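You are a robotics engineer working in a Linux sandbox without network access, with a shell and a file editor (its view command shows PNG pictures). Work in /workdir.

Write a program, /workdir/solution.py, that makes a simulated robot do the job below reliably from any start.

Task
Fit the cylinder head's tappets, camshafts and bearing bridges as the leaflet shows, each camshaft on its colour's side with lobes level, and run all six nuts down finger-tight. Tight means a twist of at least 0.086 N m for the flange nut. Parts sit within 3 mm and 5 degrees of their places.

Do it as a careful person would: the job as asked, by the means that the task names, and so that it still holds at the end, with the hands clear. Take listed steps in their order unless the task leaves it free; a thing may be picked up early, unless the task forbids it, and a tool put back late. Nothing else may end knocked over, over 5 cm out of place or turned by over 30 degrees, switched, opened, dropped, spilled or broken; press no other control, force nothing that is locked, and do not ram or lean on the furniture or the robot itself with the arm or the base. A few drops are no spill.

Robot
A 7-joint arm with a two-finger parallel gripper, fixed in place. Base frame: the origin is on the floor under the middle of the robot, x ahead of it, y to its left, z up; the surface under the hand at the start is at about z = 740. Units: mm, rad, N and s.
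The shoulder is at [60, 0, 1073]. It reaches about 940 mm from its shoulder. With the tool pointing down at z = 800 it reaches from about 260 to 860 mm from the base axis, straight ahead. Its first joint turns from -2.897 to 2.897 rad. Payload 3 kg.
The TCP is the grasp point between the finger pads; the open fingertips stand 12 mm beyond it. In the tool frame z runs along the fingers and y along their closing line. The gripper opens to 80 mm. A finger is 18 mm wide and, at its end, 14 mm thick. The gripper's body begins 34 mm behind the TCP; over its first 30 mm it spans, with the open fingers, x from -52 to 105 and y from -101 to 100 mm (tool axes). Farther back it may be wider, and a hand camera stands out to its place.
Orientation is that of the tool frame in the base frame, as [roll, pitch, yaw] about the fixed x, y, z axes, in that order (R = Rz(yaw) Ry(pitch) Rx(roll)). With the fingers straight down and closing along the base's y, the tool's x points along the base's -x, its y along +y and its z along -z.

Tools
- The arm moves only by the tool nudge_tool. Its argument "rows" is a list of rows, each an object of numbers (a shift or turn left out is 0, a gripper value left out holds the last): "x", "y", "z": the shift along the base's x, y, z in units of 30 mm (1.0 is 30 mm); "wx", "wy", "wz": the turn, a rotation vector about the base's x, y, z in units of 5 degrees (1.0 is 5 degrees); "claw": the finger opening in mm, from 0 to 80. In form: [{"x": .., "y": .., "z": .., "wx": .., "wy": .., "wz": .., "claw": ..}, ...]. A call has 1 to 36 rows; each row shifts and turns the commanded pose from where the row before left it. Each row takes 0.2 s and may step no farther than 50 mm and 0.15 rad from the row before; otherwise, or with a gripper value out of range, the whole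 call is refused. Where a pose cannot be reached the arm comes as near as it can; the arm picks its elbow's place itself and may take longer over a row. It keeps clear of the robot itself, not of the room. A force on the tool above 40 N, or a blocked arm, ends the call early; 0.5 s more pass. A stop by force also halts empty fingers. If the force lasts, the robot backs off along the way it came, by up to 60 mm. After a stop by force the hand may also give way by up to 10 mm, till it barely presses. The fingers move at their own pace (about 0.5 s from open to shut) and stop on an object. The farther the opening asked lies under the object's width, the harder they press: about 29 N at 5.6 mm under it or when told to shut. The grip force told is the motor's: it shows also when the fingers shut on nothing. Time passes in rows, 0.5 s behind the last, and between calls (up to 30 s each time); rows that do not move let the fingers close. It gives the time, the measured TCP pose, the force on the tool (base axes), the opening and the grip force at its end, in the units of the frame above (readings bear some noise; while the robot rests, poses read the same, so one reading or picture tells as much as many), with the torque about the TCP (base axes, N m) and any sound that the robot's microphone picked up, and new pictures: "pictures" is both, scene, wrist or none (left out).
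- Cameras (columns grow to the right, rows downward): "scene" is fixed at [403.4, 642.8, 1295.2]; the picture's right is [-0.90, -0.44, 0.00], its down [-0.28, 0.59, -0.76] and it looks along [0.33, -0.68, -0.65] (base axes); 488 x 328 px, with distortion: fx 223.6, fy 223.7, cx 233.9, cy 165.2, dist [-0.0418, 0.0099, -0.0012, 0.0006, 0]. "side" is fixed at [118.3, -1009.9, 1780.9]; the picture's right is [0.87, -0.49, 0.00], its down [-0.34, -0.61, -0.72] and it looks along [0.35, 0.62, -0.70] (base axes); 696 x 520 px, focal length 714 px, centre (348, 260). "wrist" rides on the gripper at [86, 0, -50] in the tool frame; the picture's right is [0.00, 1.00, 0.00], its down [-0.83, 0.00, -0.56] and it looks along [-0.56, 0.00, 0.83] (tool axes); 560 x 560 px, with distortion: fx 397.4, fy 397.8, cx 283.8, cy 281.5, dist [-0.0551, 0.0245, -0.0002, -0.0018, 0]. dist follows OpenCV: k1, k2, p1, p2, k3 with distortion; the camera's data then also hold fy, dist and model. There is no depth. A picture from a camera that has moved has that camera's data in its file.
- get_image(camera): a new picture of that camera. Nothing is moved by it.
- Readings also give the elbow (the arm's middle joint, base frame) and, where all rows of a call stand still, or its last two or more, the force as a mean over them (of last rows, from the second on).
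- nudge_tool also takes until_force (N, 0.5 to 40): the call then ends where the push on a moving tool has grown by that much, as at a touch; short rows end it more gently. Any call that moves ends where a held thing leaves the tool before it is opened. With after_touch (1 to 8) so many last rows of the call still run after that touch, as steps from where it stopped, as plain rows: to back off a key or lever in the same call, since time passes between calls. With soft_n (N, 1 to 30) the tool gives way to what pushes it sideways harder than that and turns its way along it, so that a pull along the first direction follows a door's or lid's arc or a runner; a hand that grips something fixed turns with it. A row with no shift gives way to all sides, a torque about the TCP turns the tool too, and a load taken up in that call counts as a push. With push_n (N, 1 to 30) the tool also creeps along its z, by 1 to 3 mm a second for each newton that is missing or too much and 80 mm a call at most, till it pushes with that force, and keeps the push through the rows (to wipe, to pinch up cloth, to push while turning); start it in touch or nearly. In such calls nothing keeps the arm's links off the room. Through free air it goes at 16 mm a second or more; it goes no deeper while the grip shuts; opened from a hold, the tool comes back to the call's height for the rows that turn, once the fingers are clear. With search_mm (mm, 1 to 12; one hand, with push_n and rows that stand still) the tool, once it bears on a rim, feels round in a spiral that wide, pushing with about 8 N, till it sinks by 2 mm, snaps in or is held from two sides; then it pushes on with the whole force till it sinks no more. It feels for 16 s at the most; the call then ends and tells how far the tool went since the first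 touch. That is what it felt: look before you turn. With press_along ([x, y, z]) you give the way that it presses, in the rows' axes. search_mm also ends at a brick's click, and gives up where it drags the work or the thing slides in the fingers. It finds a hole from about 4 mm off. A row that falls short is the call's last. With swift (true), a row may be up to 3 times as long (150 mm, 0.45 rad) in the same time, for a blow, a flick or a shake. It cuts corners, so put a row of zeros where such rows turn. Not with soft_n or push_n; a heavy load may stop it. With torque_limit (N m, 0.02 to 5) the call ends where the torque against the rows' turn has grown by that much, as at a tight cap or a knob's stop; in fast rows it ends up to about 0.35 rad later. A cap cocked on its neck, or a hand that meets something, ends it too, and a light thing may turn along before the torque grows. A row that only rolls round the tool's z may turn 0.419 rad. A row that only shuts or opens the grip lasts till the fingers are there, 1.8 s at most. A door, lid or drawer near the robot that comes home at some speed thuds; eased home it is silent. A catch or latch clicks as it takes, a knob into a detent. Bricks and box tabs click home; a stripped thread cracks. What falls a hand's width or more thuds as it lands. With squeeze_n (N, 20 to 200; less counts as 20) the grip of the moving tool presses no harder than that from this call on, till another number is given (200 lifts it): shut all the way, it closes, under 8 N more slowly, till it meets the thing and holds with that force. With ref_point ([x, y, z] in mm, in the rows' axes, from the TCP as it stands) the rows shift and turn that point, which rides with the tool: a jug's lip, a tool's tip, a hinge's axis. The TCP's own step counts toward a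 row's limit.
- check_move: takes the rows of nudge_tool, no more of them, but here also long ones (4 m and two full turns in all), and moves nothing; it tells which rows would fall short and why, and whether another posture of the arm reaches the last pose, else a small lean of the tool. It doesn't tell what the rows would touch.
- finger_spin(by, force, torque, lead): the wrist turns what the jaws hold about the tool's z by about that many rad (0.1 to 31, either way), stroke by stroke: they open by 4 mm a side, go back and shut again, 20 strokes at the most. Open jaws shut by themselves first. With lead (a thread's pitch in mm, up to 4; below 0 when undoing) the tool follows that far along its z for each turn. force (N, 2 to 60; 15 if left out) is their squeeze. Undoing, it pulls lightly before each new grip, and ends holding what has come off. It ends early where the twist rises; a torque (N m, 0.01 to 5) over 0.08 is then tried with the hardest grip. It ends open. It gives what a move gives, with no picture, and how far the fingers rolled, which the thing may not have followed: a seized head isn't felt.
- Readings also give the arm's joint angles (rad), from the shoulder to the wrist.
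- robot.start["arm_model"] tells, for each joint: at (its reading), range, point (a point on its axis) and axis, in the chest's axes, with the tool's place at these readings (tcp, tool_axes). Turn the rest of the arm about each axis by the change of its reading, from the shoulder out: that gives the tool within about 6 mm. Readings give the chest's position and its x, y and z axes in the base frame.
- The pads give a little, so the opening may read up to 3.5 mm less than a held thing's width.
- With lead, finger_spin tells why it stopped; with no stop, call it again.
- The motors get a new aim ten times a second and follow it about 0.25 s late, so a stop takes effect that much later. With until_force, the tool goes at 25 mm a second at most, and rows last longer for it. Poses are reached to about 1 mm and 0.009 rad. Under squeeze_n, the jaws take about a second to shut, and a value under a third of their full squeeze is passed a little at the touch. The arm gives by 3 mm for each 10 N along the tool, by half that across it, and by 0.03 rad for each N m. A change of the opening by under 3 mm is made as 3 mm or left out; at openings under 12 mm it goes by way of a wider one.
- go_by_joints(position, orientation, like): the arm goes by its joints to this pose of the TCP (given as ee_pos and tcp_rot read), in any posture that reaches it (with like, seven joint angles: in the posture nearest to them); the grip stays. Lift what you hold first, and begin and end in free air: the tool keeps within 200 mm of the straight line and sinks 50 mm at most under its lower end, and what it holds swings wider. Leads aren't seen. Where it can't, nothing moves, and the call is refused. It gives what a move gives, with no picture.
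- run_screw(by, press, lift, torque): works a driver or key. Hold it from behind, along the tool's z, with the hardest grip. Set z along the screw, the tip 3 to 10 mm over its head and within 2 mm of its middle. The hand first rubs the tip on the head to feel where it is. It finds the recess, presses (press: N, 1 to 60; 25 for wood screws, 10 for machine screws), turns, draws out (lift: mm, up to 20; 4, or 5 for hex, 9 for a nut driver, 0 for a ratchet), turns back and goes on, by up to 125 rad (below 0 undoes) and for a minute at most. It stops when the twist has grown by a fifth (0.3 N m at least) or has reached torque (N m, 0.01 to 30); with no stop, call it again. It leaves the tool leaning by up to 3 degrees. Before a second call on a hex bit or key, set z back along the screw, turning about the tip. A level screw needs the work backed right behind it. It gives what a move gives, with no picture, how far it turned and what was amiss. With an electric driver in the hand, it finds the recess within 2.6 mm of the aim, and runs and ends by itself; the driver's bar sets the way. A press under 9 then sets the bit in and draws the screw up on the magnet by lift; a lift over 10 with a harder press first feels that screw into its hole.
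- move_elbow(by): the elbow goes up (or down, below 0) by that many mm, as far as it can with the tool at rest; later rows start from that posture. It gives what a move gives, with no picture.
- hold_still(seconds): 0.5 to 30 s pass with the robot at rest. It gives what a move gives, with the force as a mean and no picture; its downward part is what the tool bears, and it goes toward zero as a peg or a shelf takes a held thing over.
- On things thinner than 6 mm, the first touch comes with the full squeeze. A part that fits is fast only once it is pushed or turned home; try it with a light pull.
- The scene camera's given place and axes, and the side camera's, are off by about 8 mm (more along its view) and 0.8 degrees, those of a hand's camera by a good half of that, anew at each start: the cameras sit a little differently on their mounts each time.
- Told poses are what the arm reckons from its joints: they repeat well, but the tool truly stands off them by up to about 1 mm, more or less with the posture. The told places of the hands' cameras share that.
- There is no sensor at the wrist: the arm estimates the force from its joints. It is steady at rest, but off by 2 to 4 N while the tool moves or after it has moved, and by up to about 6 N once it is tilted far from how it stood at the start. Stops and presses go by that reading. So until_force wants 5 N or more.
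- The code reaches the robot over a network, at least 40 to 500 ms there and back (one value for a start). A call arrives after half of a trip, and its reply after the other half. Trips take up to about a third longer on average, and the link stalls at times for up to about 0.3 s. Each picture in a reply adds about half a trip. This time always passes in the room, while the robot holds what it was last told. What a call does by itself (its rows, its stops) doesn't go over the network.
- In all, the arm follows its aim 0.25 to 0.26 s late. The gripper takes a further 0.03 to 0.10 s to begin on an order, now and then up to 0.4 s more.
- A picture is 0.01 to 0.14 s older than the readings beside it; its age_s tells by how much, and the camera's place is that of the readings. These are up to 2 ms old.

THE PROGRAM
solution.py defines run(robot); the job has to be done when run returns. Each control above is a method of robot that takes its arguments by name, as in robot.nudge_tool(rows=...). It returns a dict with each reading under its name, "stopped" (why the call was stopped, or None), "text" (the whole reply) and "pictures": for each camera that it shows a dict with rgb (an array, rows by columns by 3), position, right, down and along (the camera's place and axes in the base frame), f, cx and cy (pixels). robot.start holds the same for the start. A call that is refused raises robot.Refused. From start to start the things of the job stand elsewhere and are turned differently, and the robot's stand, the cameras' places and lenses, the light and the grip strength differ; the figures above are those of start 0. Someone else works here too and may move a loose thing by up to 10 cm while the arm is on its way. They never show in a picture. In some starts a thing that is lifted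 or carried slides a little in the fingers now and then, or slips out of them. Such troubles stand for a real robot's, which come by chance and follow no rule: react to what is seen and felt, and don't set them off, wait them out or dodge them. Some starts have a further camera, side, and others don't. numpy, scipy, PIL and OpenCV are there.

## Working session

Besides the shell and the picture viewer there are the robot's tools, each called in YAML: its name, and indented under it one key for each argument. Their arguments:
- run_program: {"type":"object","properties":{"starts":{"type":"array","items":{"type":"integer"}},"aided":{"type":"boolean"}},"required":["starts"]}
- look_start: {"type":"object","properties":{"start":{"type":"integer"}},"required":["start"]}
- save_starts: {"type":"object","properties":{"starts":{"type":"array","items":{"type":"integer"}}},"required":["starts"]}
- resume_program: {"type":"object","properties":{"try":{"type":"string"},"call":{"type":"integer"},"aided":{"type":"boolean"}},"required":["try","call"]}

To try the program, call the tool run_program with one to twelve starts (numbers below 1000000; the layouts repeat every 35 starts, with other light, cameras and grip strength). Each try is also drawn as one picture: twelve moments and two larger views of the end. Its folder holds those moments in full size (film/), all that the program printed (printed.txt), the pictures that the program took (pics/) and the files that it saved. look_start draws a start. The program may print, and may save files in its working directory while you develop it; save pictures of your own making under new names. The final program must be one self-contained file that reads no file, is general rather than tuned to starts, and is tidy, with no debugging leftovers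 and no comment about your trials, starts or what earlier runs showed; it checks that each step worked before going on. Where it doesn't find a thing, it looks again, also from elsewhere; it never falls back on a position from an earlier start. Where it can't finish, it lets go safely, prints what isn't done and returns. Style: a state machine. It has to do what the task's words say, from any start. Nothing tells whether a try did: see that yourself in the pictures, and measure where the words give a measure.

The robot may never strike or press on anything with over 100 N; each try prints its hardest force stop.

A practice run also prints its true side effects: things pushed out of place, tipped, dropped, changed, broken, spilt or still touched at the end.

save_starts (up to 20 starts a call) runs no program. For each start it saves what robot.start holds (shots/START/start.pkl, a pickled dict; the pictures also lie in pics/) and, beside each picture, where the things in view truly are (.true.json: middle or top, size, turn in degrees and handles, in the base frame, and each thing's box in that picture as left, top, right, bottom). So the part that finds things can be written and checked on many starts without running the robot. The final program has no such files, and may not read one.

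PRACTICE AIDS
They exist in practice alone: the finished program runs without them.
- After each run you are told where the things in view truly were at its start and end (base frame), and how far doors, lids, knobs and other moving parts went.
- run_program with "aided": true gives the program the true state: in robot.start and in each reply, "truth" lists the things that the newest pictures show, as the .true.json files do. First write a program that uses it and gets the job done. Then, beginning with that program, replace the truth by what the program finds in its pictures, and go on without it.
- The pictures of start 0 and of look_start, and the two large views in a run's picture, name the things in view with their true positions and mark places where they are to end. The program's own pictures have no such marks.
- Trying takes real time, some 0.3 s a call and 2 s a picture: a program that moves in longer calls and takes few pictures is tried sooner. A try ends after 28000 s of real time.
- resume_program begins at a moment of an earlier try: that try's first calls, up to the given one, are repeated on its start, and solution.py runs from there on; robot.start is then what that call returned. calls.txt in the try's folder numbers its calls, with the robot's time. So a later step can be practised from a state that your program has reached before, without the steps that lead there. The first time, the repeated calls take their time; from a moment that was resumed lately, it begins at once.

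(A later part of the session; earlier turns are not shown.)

View /workdir/pics/a.png

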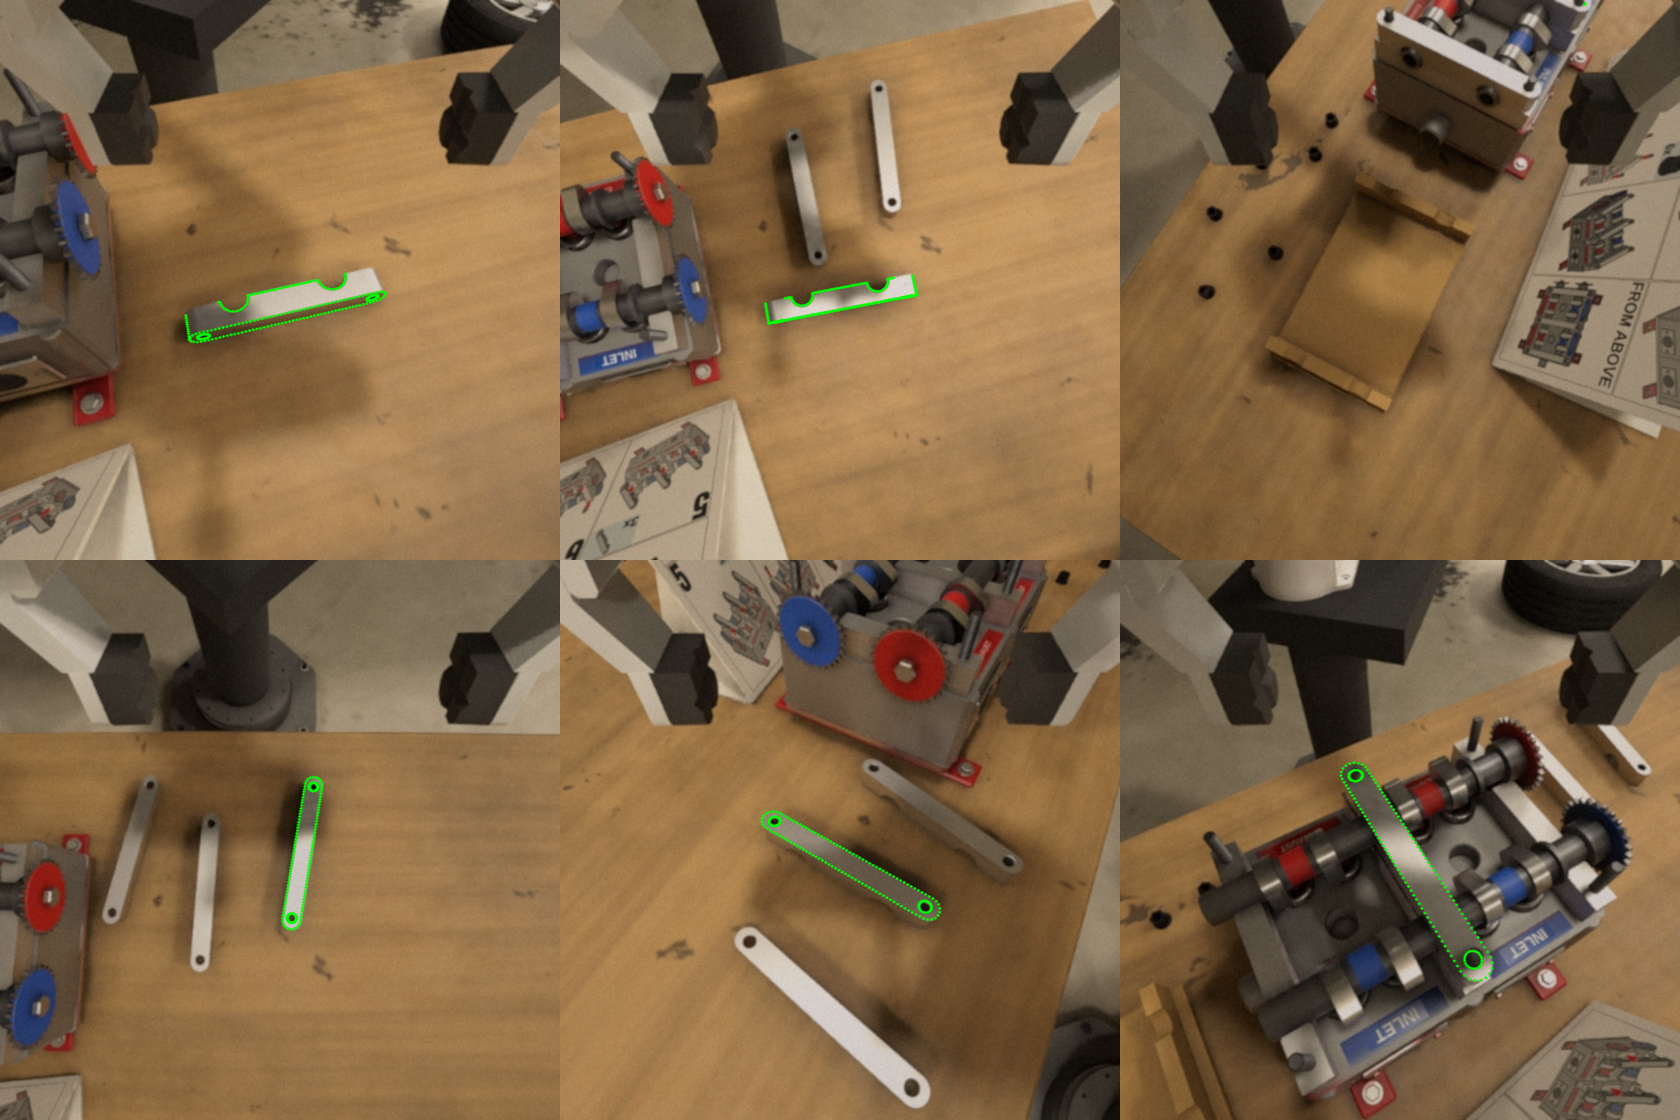

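```bash
cd /workdir && wc -l src/* && cat src/a_geometry.py src/b_shapes.py
```

```text
   169 src/a_geometry.py
   160 src/b_shapes.py
   356 src/c_vision.py
   257 src/d_arm.py
   247 src/e_kinds.py
   343 src/f_bench.py
   526 src/g_job.py
  2058 total
"""Fits a cylinder head's tappets, camshafts, bearing bridges and nuts.

Units are mm, rad, N and s. Poses are 4 x 4 matrices. In the head's frame x runs along the
camshafts away from the sprockets, y towards the inlet side and z up from the deck.
"""
from contextlib import suppress
from dataclasses import dataclass, field
from enum import Enum, auto
from functools import cache
from itertools import islice, product

import cv2
import numpy as np
from numpy.linalg import inv, norm
from scipy import ndimage, optimize, signal
from scipy.spatial import ConvexHull
from scipy.spatial.transform import Rotation

X, Y, Z = np.eye(3)
DEG = np.pi / 180
TABLE = 740.0
DECK = TABLE + 100


# ---------------------------------------------------------------- geometry

def unit(v):
    return v / (norm(v, axis=-1, keepdims=True) + 1e-12)


def wrap(angle, period=2 * np.pi):
    return (angle + period / 2) % period - period / 2


def heading(v):
    return np.arctan2(v[1], v[0])


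def shift(x=0.0, y=0.0, z=0.0):
    pose = np.eye(4)
    pose[:3, 3] = x, y, z
    return pose


def turn(vector, about=(0, 0, 0)):
    """The rotation by a rotation vector about a point."""
    pose = np.eye(4)
    pose[:3, :3] = Rotation.from_rotvec(vector).as_matrix()
    pose[:3, 3] = about - pose[:3, :3] @ about
    return pose


def turn_of(pose):
    return Rotation.from_matrix(pose[:3, :3]).as_rotvec()


def at(pose):
    return pose[:3, 3]


def alike(pose, other, distance, angle):
    return norm(at(pose) - at(other)) < distance and norm(turn_of(pose @ inv(other))) < angle


def carried(pose, points):
    return np.asarray(points, float) @ pose[:3, :3].T + at(pose)


def frame(position, x_axis, y_axis, z_axis):
    axes = Rotation.from_matrix(np.array([x_axis, y_axis, z_axis], float).T)
    return shift(*position) @ turn(axes.as_rotvec())


def flat(x, y, z, yaw):
    return shift(x, y, z) @ turn(yaw * Z)


def ring(radius, x=0.0, y=0.0, corners=48):
    angles = np.arange(corners) * 2 * np.pi / corners
    return np.c_[x + radius * np.cos(angles), y + radius * np.sin(angles)]


def oblong(x0, x1, y0, y1):
    return np.array([[x0, y0], [x1, y0], [x1, y1], [x0, y1]], float)


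def hull(*outlines):
    points = np.concatenate(outlines)
    return points[ConvexHull(points).vertices]


def lifted(outline, z):
    return np.c_[outline, np.full(len(outline), float(z))]


def trace(corners, pitch, closed=True):
    """Points with their tangents along a polyline, as an array of n x 2 x 3."""
    corners = np.r_[corners, corners[:1]] if closed else np.asarray(corners)
    sides = np.diff(corners, axis=0)
    ends = np.cumsum(norm(sides, axis=1))
    count = max(2, int(ends[-1] / pitch))
    runs = (np.arange(count) + 0.5) * ends[-1] / count
    side = np.searchsorted(ends, runs)
    tangents = unit(sides[side])
    return np.stack([corners[side + 1] - tangents * (ends[side] - runs)[:, None], tangents], 1)


def traced_in(pose, curve):
    return np.stack([carried(pose, curve[:, 0]), curve[:, 1] @ pose[:3, :3].T], 1)


class Prism:
    """A convex outline (anticlockwise) drawn out from z0 to z1 of its own frame."""

    def __init__(self, outline, z0, z1, pose=np.eye(4)):
        self.outline, self.z0, self.z1, self.pose = outline, z0, z1, pose
        self.corners = carried(pose, np.r_[lifted(outline, z0), lifted(outline, z1)])
        self.inverse = inv(pose)
        self.faces = self.outward(outline)
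        coarse = outline[::1 + len(outline) // 25]
        sides = self.outward(coarse)
        self.normals = np.r_[lifted(sides, 0), [Z, -Z]]
        self.offsets = np.r_[(sides * coarse).sum(1), z1, -z0]

    @staticmethod
    def outward(outline):
        sides = np.roll(outline, -1, 0) - outline
        return unit(np.c_[sides[:, 1], -sides[:, 0]])

    def rim(self, z, pitch):
        return traced_in(self.pose, trace(lifted(self.outline, z), pitch))

    def flanks(self, eye, pitch):
        """The lines along the prism that bound it as seen from the eye."""
        facing = (self.faces * (carried(self.inverse, eye)[:2] - self.outline)).sum(1) > 0
        lines = [trace([[*corner, self.z0 + 0.7], [*corner, self.z1 - 0.7]], pitch, False)
                 for corner in self.outline[facing != np.roll(facing, 1)]]
        return [traced_in(self.pose, line) for line in lines]

    def hides(self, points, eye, grown=-0.2):
        points, eye = carried(self.inverse, points), carried(self.inverse, eye)
        room = self.offsets + grown - points @ self.normals.T
        rate = (eye - points) @ self.normals.T
        rate[np.abs(rate) < 1e-9] = 1e-9
        enters = np.where(rate < 0, room / rate, 0).max(1)
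        leaves = np.where(rate > 0, room / rate, 1).min(1)
        return leaves > np.maximum(enters, 0)


def block(x0, x1, y0, y1, z0, z1):
    return Prism(oblong(x0, x1, y0, y1), z0, z1)


def corners_of(solids, pose):
    return [carried(pose, solid.corners) for solid in solids]


def skin(solids, pitch):
    """Points all over the surfaces of solids."""
    points = []
    for solid in solids:
        rim = np.r_[trace(lifted(solid.outline, 0), pitch)[:, 0, :2], solid.outline[::1 + len(solid.outline) // 9]]
        layers = [lifted(rim, z) for z in np.linspace(solid.z0, solid.z1, 2 + int((solid.z1 - solid.z0) / pitch))]
        grid = np.mgrid[tuple(slice(low, high, pitch) for low, high in zip(rim.min(0), rim.max(0)))].reshape(2, -1).T
        inside = grid[np.all(grid @ solid.normals[:-2, :2].T < solid.offsets[:-2], 1)]
        points.append(carried(solid.pose, np.concatenate(layers + [lifted(inside, solid.z0), lifted(inside, solid.z1)])))
    return np.concatenate(points)


# ---------------------------------------------------------------- the things' shapes

class Shape:
    """A thing's solids, the edges that show on it and spots of known tint, in its own frame.

    `rounds` are solids whose flanks show, and `sides` are (normal, curve) pairs that count only when they face the eye.
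    """

    def __init__(self, name, solids, curves, rounds=(), spots=None, pitch=2.0, sides=()):
        self.name, self.solids, self.rounds, self.pitch, self.sides = name, solids, rounds, pitch, sides
        self.curves = np.concatenate(curves)
        self.spots = spots or {}
        self.corners = np.concatenate([solid.corners for solid in solids])
        self.radius = norm(self.corners, axis=1).max()
        self.skin = skin(solids, 8)

    def hides(self, points, eye, grown=-0.2):
        return np.any([solid.hides(points, eye, grown) for solid in self.solids], 0)

    def edges(self, eye):
        flanks = [line for solid in self.rounds for line in solid.flanks(eye, self.pitch)]
        sides = [curve for normal, curve in self.sides if normal @ unit(eye) > 0.6]
        edges = np.concatenate([self.curves] + flanks + sides)
        return edges[~self.hides(edges[:, 0], eye)]


@dataclass(eq=False)
class Stance:
    """A way in which a shape may come to lie: its pose over its support, and spots of known tint on and round it."""
    shape: Shape
    pose: np.ndarray
    yaws: range
    spots: dict


def circle(radius, z, pitch, x=0.0, y=0.0):
    return trace(lifted(ring(radius, x, y), z), pitch)


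def dots(radius, z, x=0.0, y=0.0):
    return lifted(ring(radius, x, y, 10), z)


def lattice(xs, ys, zs):
    return np.array(list(product(xs, ys, zs)), float)


WALLS = (-100, 0, 100)
WALL_TOP = 24
BORES = (-69, -31, 31, 69)
SIDES = {'blue': 40, 'red': -40}
STUDS = (-69, 69)
STUD_TOP = 55.5
BUCKET = {'blue': 16.0, 'red': 14.0}
ALONG_X, ALONG_Y = frame((0, 0, 0), Y, Z, X), frame((0, 0, 0), Z, X, Y)


def head_shape():
    studs = [Prism(ring(3.95, x, y), WALL_TOP, STUD_TOP) for x in WALLS for y in STUDS]
    walls = [block(x - 9, x + 9, y0, y1, 0, WALL_TOP)
             for x in WALLS for y0, y1 in ((-81, -51), (-29, 29), (51, 81))]
    saddles = [block(x - 9, x + 9, -51, 51, 0, 13) for x in WALLS]
    body = [block(-111, 111, -85, 85, -100, -1.2), block(109, 135, -14, 14, -58, -29),
            block(-100, 100, -92, 92, -80, -25), block(-112, 112, -88, 88, -100, -78),
            block(-110, -72, -116, 116, -100, -90), block(72, 110, -116, 116, -100, -90)]
    curves = [wall.rim(WALL_TOP, 7) for wall in walls]
    curves += [circle(11.2, 0, 4, x) for x in (-50, 50)]
    spots = {'dark': []}
    for colour, y in SIDES.items():
        curves += [circle(BUCKET[colour] + 0.5, -1.1, 4, x, y) for x in BORES]
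        spots['dark'] += [dots(8, 0, x, y) for x in BORES]
        label = np.sign(y) * 73.45
        curves += [trace(lifted(oblong(x - 34, x + 34, label - 7.5, label + 7.5), 0.3), 6) for x in (-50, 50)]
        spots[colour] = [np.array([[x, label + dy, 0] for x in (-78, -72, -28, -22, 22, 28, 72, 78)
                                   for dy in (-4, 4)])]
    return Shape('head', studs + walls + saddles + body, curves, studs, spots, 4)


def tappet_shape(colour):
    radius = BUCKET[colour]
    body = Prism(ring(radius), -13, 13)
    curves = [circle(6, 13.3, 1.5), circle(radius - 2.7, 13.3, 1.8)] + [circle(radius, z, 3) for z in (-1.7, 1.3)]
    curves += [circle(radius - 0.15, z, 3) for z in (-12.85, 12.85)]
    spots = {colour: [dots(3.5, 13.3)], 'grey': [dots(radius - 4.8, 13.3)]}
    return Shape(colour + ' tappet', [body], curves, [body], spots, 3)


def camshaft_shape(colour):
    def length(outline, x0, x1):
        return Prism(outline, x0, x1, ALONG_X)

    shaft = length(ring(11), -111.3, 112.5)
    collar, hub = length(ring(16), -88.6, -85), length(ring(16), -128, -111.3)
    sprocket = length(ring(28.5), -132, -127)
    lobes = [length(hull(ring(15), ring(7, np.sign(x) * 16, 0, 24)), x - 6, x + 6) for x in BORES]
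    curves = [solid.rim(end, 4) for solid in lobes + [collar] for end in (solid.z0, solid.z1)]
    curves += [hub.rim(hub.z1, 4), shaft.rim(shaft.z1, 4)]
    curves += [traced_in(ALONG_X, circle(11.1, x, 4)) for x in (-58, -42, 42, 58)]
    spots = {colour: [carried(ALONG_X, dots(11.2, x)) for x in (-54, -50, -46, 46, 50, 54)]}
    return Shape(colour + ' camshaft', [shaft, collar, hub, sprocket] + lobes, curves,
                 [shaft, hub] + lobes, spots, 3.5)


def bridge_shape():
    body = Prism(hull(ring(9, 0, -71, 32), ring(9, 0, 71, 32)), -11, 11)
    curves = [body.rim(11, 3)] + [circle(4.6, 11, 1.2, 0, y) for y in STUDS]
    spots = {'grey': [np.array([[x, y, 11] for x in (-5, 5) for y in range(-60, 61, 10)])]}
    notches = [ring(11.2, y, -11, 24)[12::-1] for y in sorted(SIDES.values())]
    profile = np.concatenate([[(-80, 11), (-80, -11)], *notches, [(80, -11), (80, 11)]])
    sides = [(side * X, trace(np.c_[side * 9.0 * (np.abs(profile[:, 0]) < 75), profile], 2, False)) for side in (-1, 1)]
    base = [body.rim(-11, 3)] + [circle(4.6, -11, 1.2, 0, y) for y in STUDS]
    base += [trace([(-9, y + edge, -11), (9, y + edge, -11)], 1.5, False) for y in SIDES.values() for edge in (-11.2, 11.2)]
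    return Shape('bridge', [body], curves, (), spots, sides=sides + [(-Z, np.concatenate(base))])


def band_shape():
    """One of the two coloured bands of a camshaft."""
    shaft = Prism(ring(11), -13, 13, ALONG_Y)
    return Shape('band', [shaft], [traced_in(ALONG_Y, circle(11.1, y, 2)) for y in (-8, 8)], [shaft])


def eye_shape():
    """One of the two ends of a bridge, round its hole."""
    end = np.r_[[(-9, 14)], ring(9, 0, -2, 16)[8:], [(9, -2), (9, 14)]]
    curves = [trace(lifted(end, 11), 2, False), circle(4.6, 11, 1.5)]
    return Shape('eye', [Prism(end, -11, 11)], curves)


def butt_shape():
    """One of the two ends of a bridge that lies on its side."""
    end = np.roll(oblong(-11, 11, -11, 18), 1, 0)
    return Shape('butt', [Prism(end, -9, 9)], [trace(lifted(end, 9), 2, False)])


def nut_shape():
    hexagon, flange = Prism(ring(7.55, corners=6), -4.5, 6), Prism(ring(8.45), -6, -4.5)
    curves = [hexagon.rim(6, 1.2), circle(4.25, 6, 1.5), flange.rim(-6, 1.5)]
    spots = {'dark': [dots(5.5, 6), dots(2, 6)], 'wood': [dots(15, -6)]}
    return Shape('nut', [hexagon, flange], curves, [hexagon], spots, 1.5)


def hand_shape(opening):
    half = opening / 2
    fingers = [Prism(hull(oblong(s * half, s * (half + 14), -9, 12), oblong(s * (half + 8), s * (half + 27), -40, -34)),
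                     -9.5, 9.5, ALONG_X) for s in (-1, 1)]
    body = [Prism(hull(oblong(-40, -34, -21, 21), oblong(-105, -85, -32, 32)), -102, 102, ALONG_Y),
            Prism(hull([(-51, 96), (-68, 121), (-93, 104), (-76, 78)]), -22, 22, ALONG_Y),
            Prism(hull([(-68, 90), (-82, 96), (-114, 35), (-98, 30)]), -8, 8, ALONG_Y), block(-53, -28, -22, 22, -92, -44)]
    wrist = [Prism(hull(ring(46, corners=12), oblong(-38, 38, -118, 0)), -160, -104), Prism(ring(52, corners=12), -270, -160)]
    return fingers, body, wrist


HEAD, BRIDGE, NUT = head_shape(), bridge_shape(), nut_shape()
BAND, EYE, BUTT = band_shape(), eye_shape(), butt_shape()
TAPPETS = {colour: tappet_shape(colour) for colour in SIDES}
CAMSHAFTS = {colour: camshaft_shape(colour) for colour in SIDES}
HEAD_BULK = block(-110, 110, -88, 88, -100, WALL_TOP + 2).corners
RACK = [block(-114, 112, -26, 26, -42, -30)] + [block(x - 8, x + 8, -26, 26, -42, -1) for x in (-101, 100)]
```

```bash
cd /workdir && cat src/e_kinds.py
```

```text
# ---------------------------------------------------------------- how each kind of part is handled

@dataclass(eq=False)
class Grasp:
    """The tool's pose in a part's frame, and its use: 'fit', 'aside', 'drag', 'push', 'wipe' or 'roll' in its seat."""
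    tool: np.ndarray
    cost: float
    use: str = 'fit'
    rest: np.ndarray = None    # the pose over the bench in which it puts the part down, if that isn't as laid out
    tilt: float = 0.0          # how many degrees from upright the part then comes to lie
    slack: float = 0.0         # how much wider or narrower than usual the part may be between the fingers
    bulge: float = 0.0         # how much wider than usual it is sure to be

    @property
    def shut(self):
        """Whether the part is only touched, with the fingers shut."""
        return self.use in ('push', 'wipe')


@dataclass(eq=False)
class Kind:
    shape: Shape
    rest: float          # height of its origin over the bench as it is laid out
    face: float          # height over its origin of the plane in which it is sought
    width: float         # between the fingers
    play: float          # how much wider the fingers open to take it
    turns: np.ndarray    # yaws that map it onto itself
    yaws: np.ndarray     # yaws at which it is sought
    step: float          # cell size at which it is sought
    score: float         # the least match that counts
    sure: float          # the least share of its edges that a close picture has to show
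    certain: float       # the least score that close pictures have to give a fallen part
    peek: float          # height over the grasp from which it is measured
    entry: float         # height over its seat at which it begins to engage
    drop: float          # height over its seat from which it may be let go
    lodged: float        # height over its seat under which it has surely gone in
    push: float          # the force with which it is put in
    slew: float          # how far its yaw may be off when it has been seen from afar
    sway: tuple          # how far it tends to shift and turn in the fingers, in the tool's axes
    rattle: tuple        # how far it can shift and turn in its seat
    grasps: list
    rescues: list        # further grasps, for a part that has fallen
    stances: list        # how it may lie when it has fallen; for a long part, how each of two marks on it may
    marks: np.ndarray = None    # where these marks are
    rolls: tuple = (0,)         # by how many degrees a long part may have rolled about them

    @property
    def name(self):
        return self.shape.name

    @property
    def long(self):
        return self.marks is not None

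    @property
    def rolls_in_seat(self):
        return any(grasp.use == 'roll' for grasp in self.grasps)

    def is_in(self, off, distance, degrees):
        """Whether a part that is off its seat by a pose is within a distance and an angle of it, a roll apart."""
        axis = 0 if self.rolls_in_seat else 2
        return norm(at(off)) < distance and off[axis, axis] > np.cos(degrees * DEG) and off[2, 2] > np.cos(25 * DEG)

    def to_take(self, grasp):
        return 0 if grasp.shut else self.width + grasp.bulge + self.play + grasp.slack

    def to_leave(self, grasp):
        return 0 if grasp.shut else self.width + grasp.bulge + 6 + grasp.slack

    def settled(self, pose, level):
        """The nearest pose in which a round part rests on the bench, or in which a long one is laid out."""
        if self.long:
            return flat(*at(pose)[:2], level + self.rest, heading(pose[:, 0]))
        stance = min((stance.pose for stance in self.stances), key=lambda stance: abs(stance[2, 2] - pose[2, 2]))
        axis = np.r_[unit(pose[:2, 2]) * norm(stance[:2, 2]), stance[2, 2]]
        lean = np.cross(pose[:3, 2], axis)
        return shift(z=level + stance[2, 3] - at(pose)[2]) @ turn(unit(lean) * np.arcsin(norm(lean)), at(pose)) @ pose

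    def through(self, first, second):
        """The poses of a long part whose marks are at about two points."""
        way, middle = unit(second - first), (first + second) / 2
        level = flat(*middle, heading(way) - heading(self.marks[1] - self.marks[0])) @ shift(*-self.marks.mean(0))
        sloped = turn(np.arcsin(way[2]) * unit(np.cross(way, Z)), middle) @ level
        return [shift(*slip * way) @ turn(roll * DEG * way, middle) @ sloped for roll in self.rolls for slip in (0, -7, 7)]


def lean_cost(degrees):
    return abs(degrees) / 12 + (degrees / 25) ** 2


def tipped(height, degrees):
    return shift(z=height) @ turn(degrees * DEG * Y)


def turning_grasps(shape, lying, upside_down, back, ahead, slack):
    """Grasps on a round part that lies on its side or upside down.

    Those that lean far enough put it down a quarter turn nearer to upright, leaning the other way. The others
    only move it. The TCP stays `back` from the part's middle, and is `ahead` of it towards the top of a lying part.
    """
    def lowest(tool):
        return carried(tool, hand_points(40))[:, 2].min() - 1.5

    def hold(stance, yaw, pitch, x=0):
        tool = shift(x, 0, stance[2, 3]) @ hand(yaw * DEG, pitch * DEG) @ shift(z=-back)
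        return inv(stance) @ shift(z=max(0, -lowest(tool))) @ tool

    grasps = []
    for stance, tilt, x in ((lying, 90, ahead), (upside_down, 180, 0)):
        for yaw, pitch, after in ((0, 46, -31), (0, 50, -27), (180, -28, 49), (180, -32, 45)):
            tool, leaning = hold(stance, yaw, pitch, x), hand(yaw * DEG, after * DEG)
            pose = leaning @ inv(tool)
            floor = min(lowest(leaning), carried(pose, shape.corners)[:, 2].min())
            grasps.append(Grasp(tool, (tilt - 90) / 8, 'aside', shift(*-at(pose)[:2], -floor) @ pose, tilt - 90, slack))
        for yaw, pitch in product(range(0, 360, 30) if stance is lying else [0], (0, 15, -15, 30, -30, 44)):
            cost = tilt / 8 + (yaw % 180 > 0) + (yaw % 90 > 0)
            grasps.append(Grasp(hold(stance, yaw, pitch), cost, 'aside', stance, tilt, slack))
    return grasps


def tappet_kind(colour):
    shape, radius = TAPPETS[colour], BUCKET[colour]
    grasps = [Grasp(shift(z=13) @ hand(0, pitch * DEG), lean_cost(pitch), 'fit' if abs(pitch) < 20 else 'aside')
              for pitch in (0, 10, -10, 19, -19, 27, -27, 35, -35, 45)]
    crest = [2 * radius]
    side = {'dark': lattice([0], (-5, -2, 2, 5), crest), 'grey': lattice((-9, -5, 5, 9), (-5, 0, 5), crest),
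            'light': lattice((-6, 6), (-5, 0, 5), crest)}
    stances = [Stance(shape, tipped(13, 0), range(1), {colour: dots(3.5, 26)}),
               Stance(shape, tipped(13, 180), range(1), {'grey': dots(radius - 5, 26), 'light': dots(6, 26)})]
    stances += [Stance(shape, tipped(radius, tilt), range(0, 180, 15), side) for tilt in (90, -90)]
    return Kind(shape, rest=13, face=13, width=2 * radius, play=12, turns=np.arange(0, 360, 15) * DEG,
                yaws=np.zeros(1), step=1.5, score=1.05, sure=0.4, certain=1.75, peek=45, entry=18, drop=9, lodged=13,
                push=8, slew=0, sway=(2, 0.3, 1.5, 0.01, 0.05, 0), rattle=(0.5, 0.5, 3, 0.02, 0.02, 0),
                grasps=grasps, stances=stances,
                rescues=turning_grasps(shape, tipped(radius, 90), tipped(13, 180), back=7, ahead=0, slack=5))


def camshaft_kind(colour):
    def hold(roll, back, x=-48.6, yaw=180, pitch=0):
        return shift(x) @ turn(-roll * DEG * X) @ shift(z=back) @ hand(yaw * DEG, pitch * DEG)

    grasps, rescues = [], []
    for roll in (0, 6, -6, 12, -12, 18, -18):    # it hangs in balance across the second lobe, and may tip if held by the shaft
        bulge = 16 * np.cos(roll * DEG)
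        grasps += [Grasp(hold(roll, 2, -31) @ shift(y=(bulge - 8) / 2), lean_cost(roll), bulge=bulge),
                   Grasp(hold(roll, 2), lean_cost(roll) + 6)]
    for roll, pitch, (x, yaw) in product((0, 6, -6, 12, -12), (0, 14, -14), ((-49, 180), (49, 0))):
        grasps.append(Grasp(hold(roll, 2, x, yaw, pitch), lean_cost(roll) + lean_cost(pitch) + (x > 0), 'roll'))
    for roll in range(-70, 290, 8):    # the long way round where the short one would stand it on a lobe's nose
        after = roll - np.clip(roll, -24, 24)
        rest = tipped(20.5, 3.8) @ turn(after * DEG * X)
        for (x, pitch), yaw, back in product(((-10, 0), (-48.6, 0), (0, 22), (0, -22), (5, 36), (5, -30)), (180, 0), (4, 8)):
            cost = abs(after) / 3 + lean_cost(pitch) + back / 4
            rescues.append(Grasp(hold(roll, back, x, yaw, pitch), cost, 'aside', rest, abs(after)))
    spots = {colour: lattice((-5, 0, 5), (-4, 4), [20]), 'grey': lattice((-4, 4), (-13, 13), [20])}
    return Kind(CAMSHAFTS[colour], rest=41.7, face=2, width=22, play=16, turns=np.zeros(1),
                yaws=np.arange(0, 360, 4) * DEG, step=2, score=0.55, sure=0.35, certain=1.9, peek=75, entry=16, drop=0,
                lodged=2.5, push=10, slew=0.02, sway=(2, 0.3, 1.5, 0.15, 0.05, 0.01),
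                rattle=(2, 0.5, 1.5, 0.08, 0.01, 0.003), grasps=grasps, rescues=rescues,
                stances=[Stance(BAND, shift(z=11), range(0, 180, 30), spots)],
                marks=lattice((-50, 50), [0], [0]), rolls=tuple(range(0, 360, 30)))


def bridge_kind():
    grasps = [Grasp(shift(0, y, 7) @ hand(np.pi / 2, pitch * DEG), lean_cost(pitch) + abs(y) / 15,
                    'fit' if abs(y) < 35 else 'drag')
              for y in (0, -15, 15, -30, -50, -62, -72) for pitch in (0, 12, -12, 22, -22, 32, -32, 44)]
    grasps += [Grasp(shift(0, -100, 6) @ hand(yaw, pitch * DEG), lean_cost(pitch) + 6, 'push')
               for yaw in (0, np.pi) for pitch in (0, -22, -30)]
    stances = [Stance(end, shift(z=half), range(0, 360, 24), dict.fromkeys(('grey', 'light'), lattice((-5, 5), (8, 13), [2 * half])))
               for end, half in ((EYE, 11), (BUTT, 9))]
    return Kind(BRIDGE, rest=11, face=11, width=18, play=14, turns=np.array([0, np.pi]),
                yaws=np.arange(0, 180, 3) * DEG, step=2, score=1.1, sure=0.45, certain=2.2, peek=50, entry=31.5, drop=2,
                lodged=12, push=8, slew=0.03, sway=(2, 0.3, 1.5, 0.005, 0.006, 0.01),
                rattle=(0.7, 0.7, 2, 0.01, 0.01, 0.005), grasps=grasps, rescues=[], stances=stances,
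                marks=lattice([0], STUDS, [0]), rolls=(0, 90, 180, 270))


def nut_kind():
    leans = [(pitch, 0) for pitch in (0, 12, -12, 22, -22, 31, -31, 44)] + [(-22, -6), (-32, -6), (31, 6), (46, 6)]
    grasps = [Grasp(flat(0, 0, 10.3, skew * DEG) @ shift(off) @ hand(0, pitch * DEG) @ shift(z=-0.05 * abs(pitch)),
                    lean_cost(pitch) + abs(skew) / 15 + abs(off) / 2, 'aside' if pitch or skew else 'fit')
              for skew in (0, 10, -10, 20, -20, 30) for pitch, off in leans]
    lying, spots = tipped(7.4, 99) @ turn(30 * DEG * Z), {'dark': dots(5, 7), 'light': dots(15, 3)}
    stances = [Stance(NUT, tipped(6, 0), range(0, 60, 20), spots), Stance(NUT, tipped(6, 180), range(0, 60, 30), spots),
               Stance(NUT, lying, range(0, 360, 20), spots)]
    return Kind(NUT, rest=6, face=4, width=13, play=12, turns=np.arange(0, 360, 60) * DEG,
                yaws=np.arange(0, 60, 12) * DEG, step=1.2, score=1.0, sure=0.35, certain=2.0, peek=40, entry=9.5, drop=5,
                lodged=11, push=6, slew=0.3, sway=(1, 0.3, 1, 0.005, 0.03, 0.01), rattle=(0.5, 0.5, 3, 0, 0, 0.3),
                grasps=grasps, stances=stances,
                rescues=turning_grasps(NUT, lying, tipped(6, 180), back=0, ahead=5.5, slack=3))


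TAPPET_KINDS = {colour: tappet_kind(colour) for colour in SIDES}
CAMSHAFT_KINDS = {colour: camshaft_kind(colour) for colour in SIDES}
BRIDGE_KIND, NUT_KIND = bridge_kind(), nut_kind()
KINDS = [*CAMSHAFT_KINDS.values(), BRIDGE_KIND, *TAPPET_KINDS.values(), NUT_KIND]


@dataclass(eq=False)
class Seat:
    """Where a part belongs, in the head's frame, and in which step of the leaflet."""
    step: int
    kind: Kind
    pose: np.ndarray
    filled: bool = False
    failures: int = 0


@dataclass(eq=False)
class Part:
    """A loose part where it was last seen."""
    kind: Kind
    pose: np.ndarray
    score: float = 0.0       # how well it matched when it was sought
    quality: float = 0.0     # the share of its edges that were then found
    measured: bool = False   # whether it has been seen from close by
    fallen: bool = False     # whether it may lie in any way
    seat: Seat = None        # the seat that it is partly in


def leaflet_seats():
    seats = [Seat(step, TAPPET_KINDS[colour], shift(x, SIDES[colour], -5))
             for step, colour in ((2, 'blue'), (3, 'red')) for x in BORES]
    seats += [Seat(4, CAMSHAFT_KINDS[colour], shift(0, y, WALL_TOP)) for colour, y in SIDES.items()]
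    seats += [Seat(5, BRIDGE_KIND, shift(x, 0, WALL_TOP + 11)) for x in WALLS]
    return seats + [Seat(6, NUT_KIND, shift(x, y, WALL_TOP + 28)) for x in (0, -100, 100) for y in STUDS]


@dataclass(eq=False)
class Move:
    """A part's way from where it lies to its seat, or to a better place on the bench if there is no seat."""
    cost: float
    part: Part
    grasp: Grasp
    pick: np.ndarray     # the tool's pose at the grasp
    place: np.ndarray    # the tool's pose at the end
    seat: Seat = None
    held: np.ndarray = field(init=False)    # the part's pose in the tool's frame
    goal: np.ndarray = field(init=False)    # the part's pose at the end
    bias: np.ndarray = field(init=False)    # from where the tool is to where it is told to be

    def __post_init__(self):
        self.held = inv(self.grasp.tool)
        self.goal = self.place @ self.held
```

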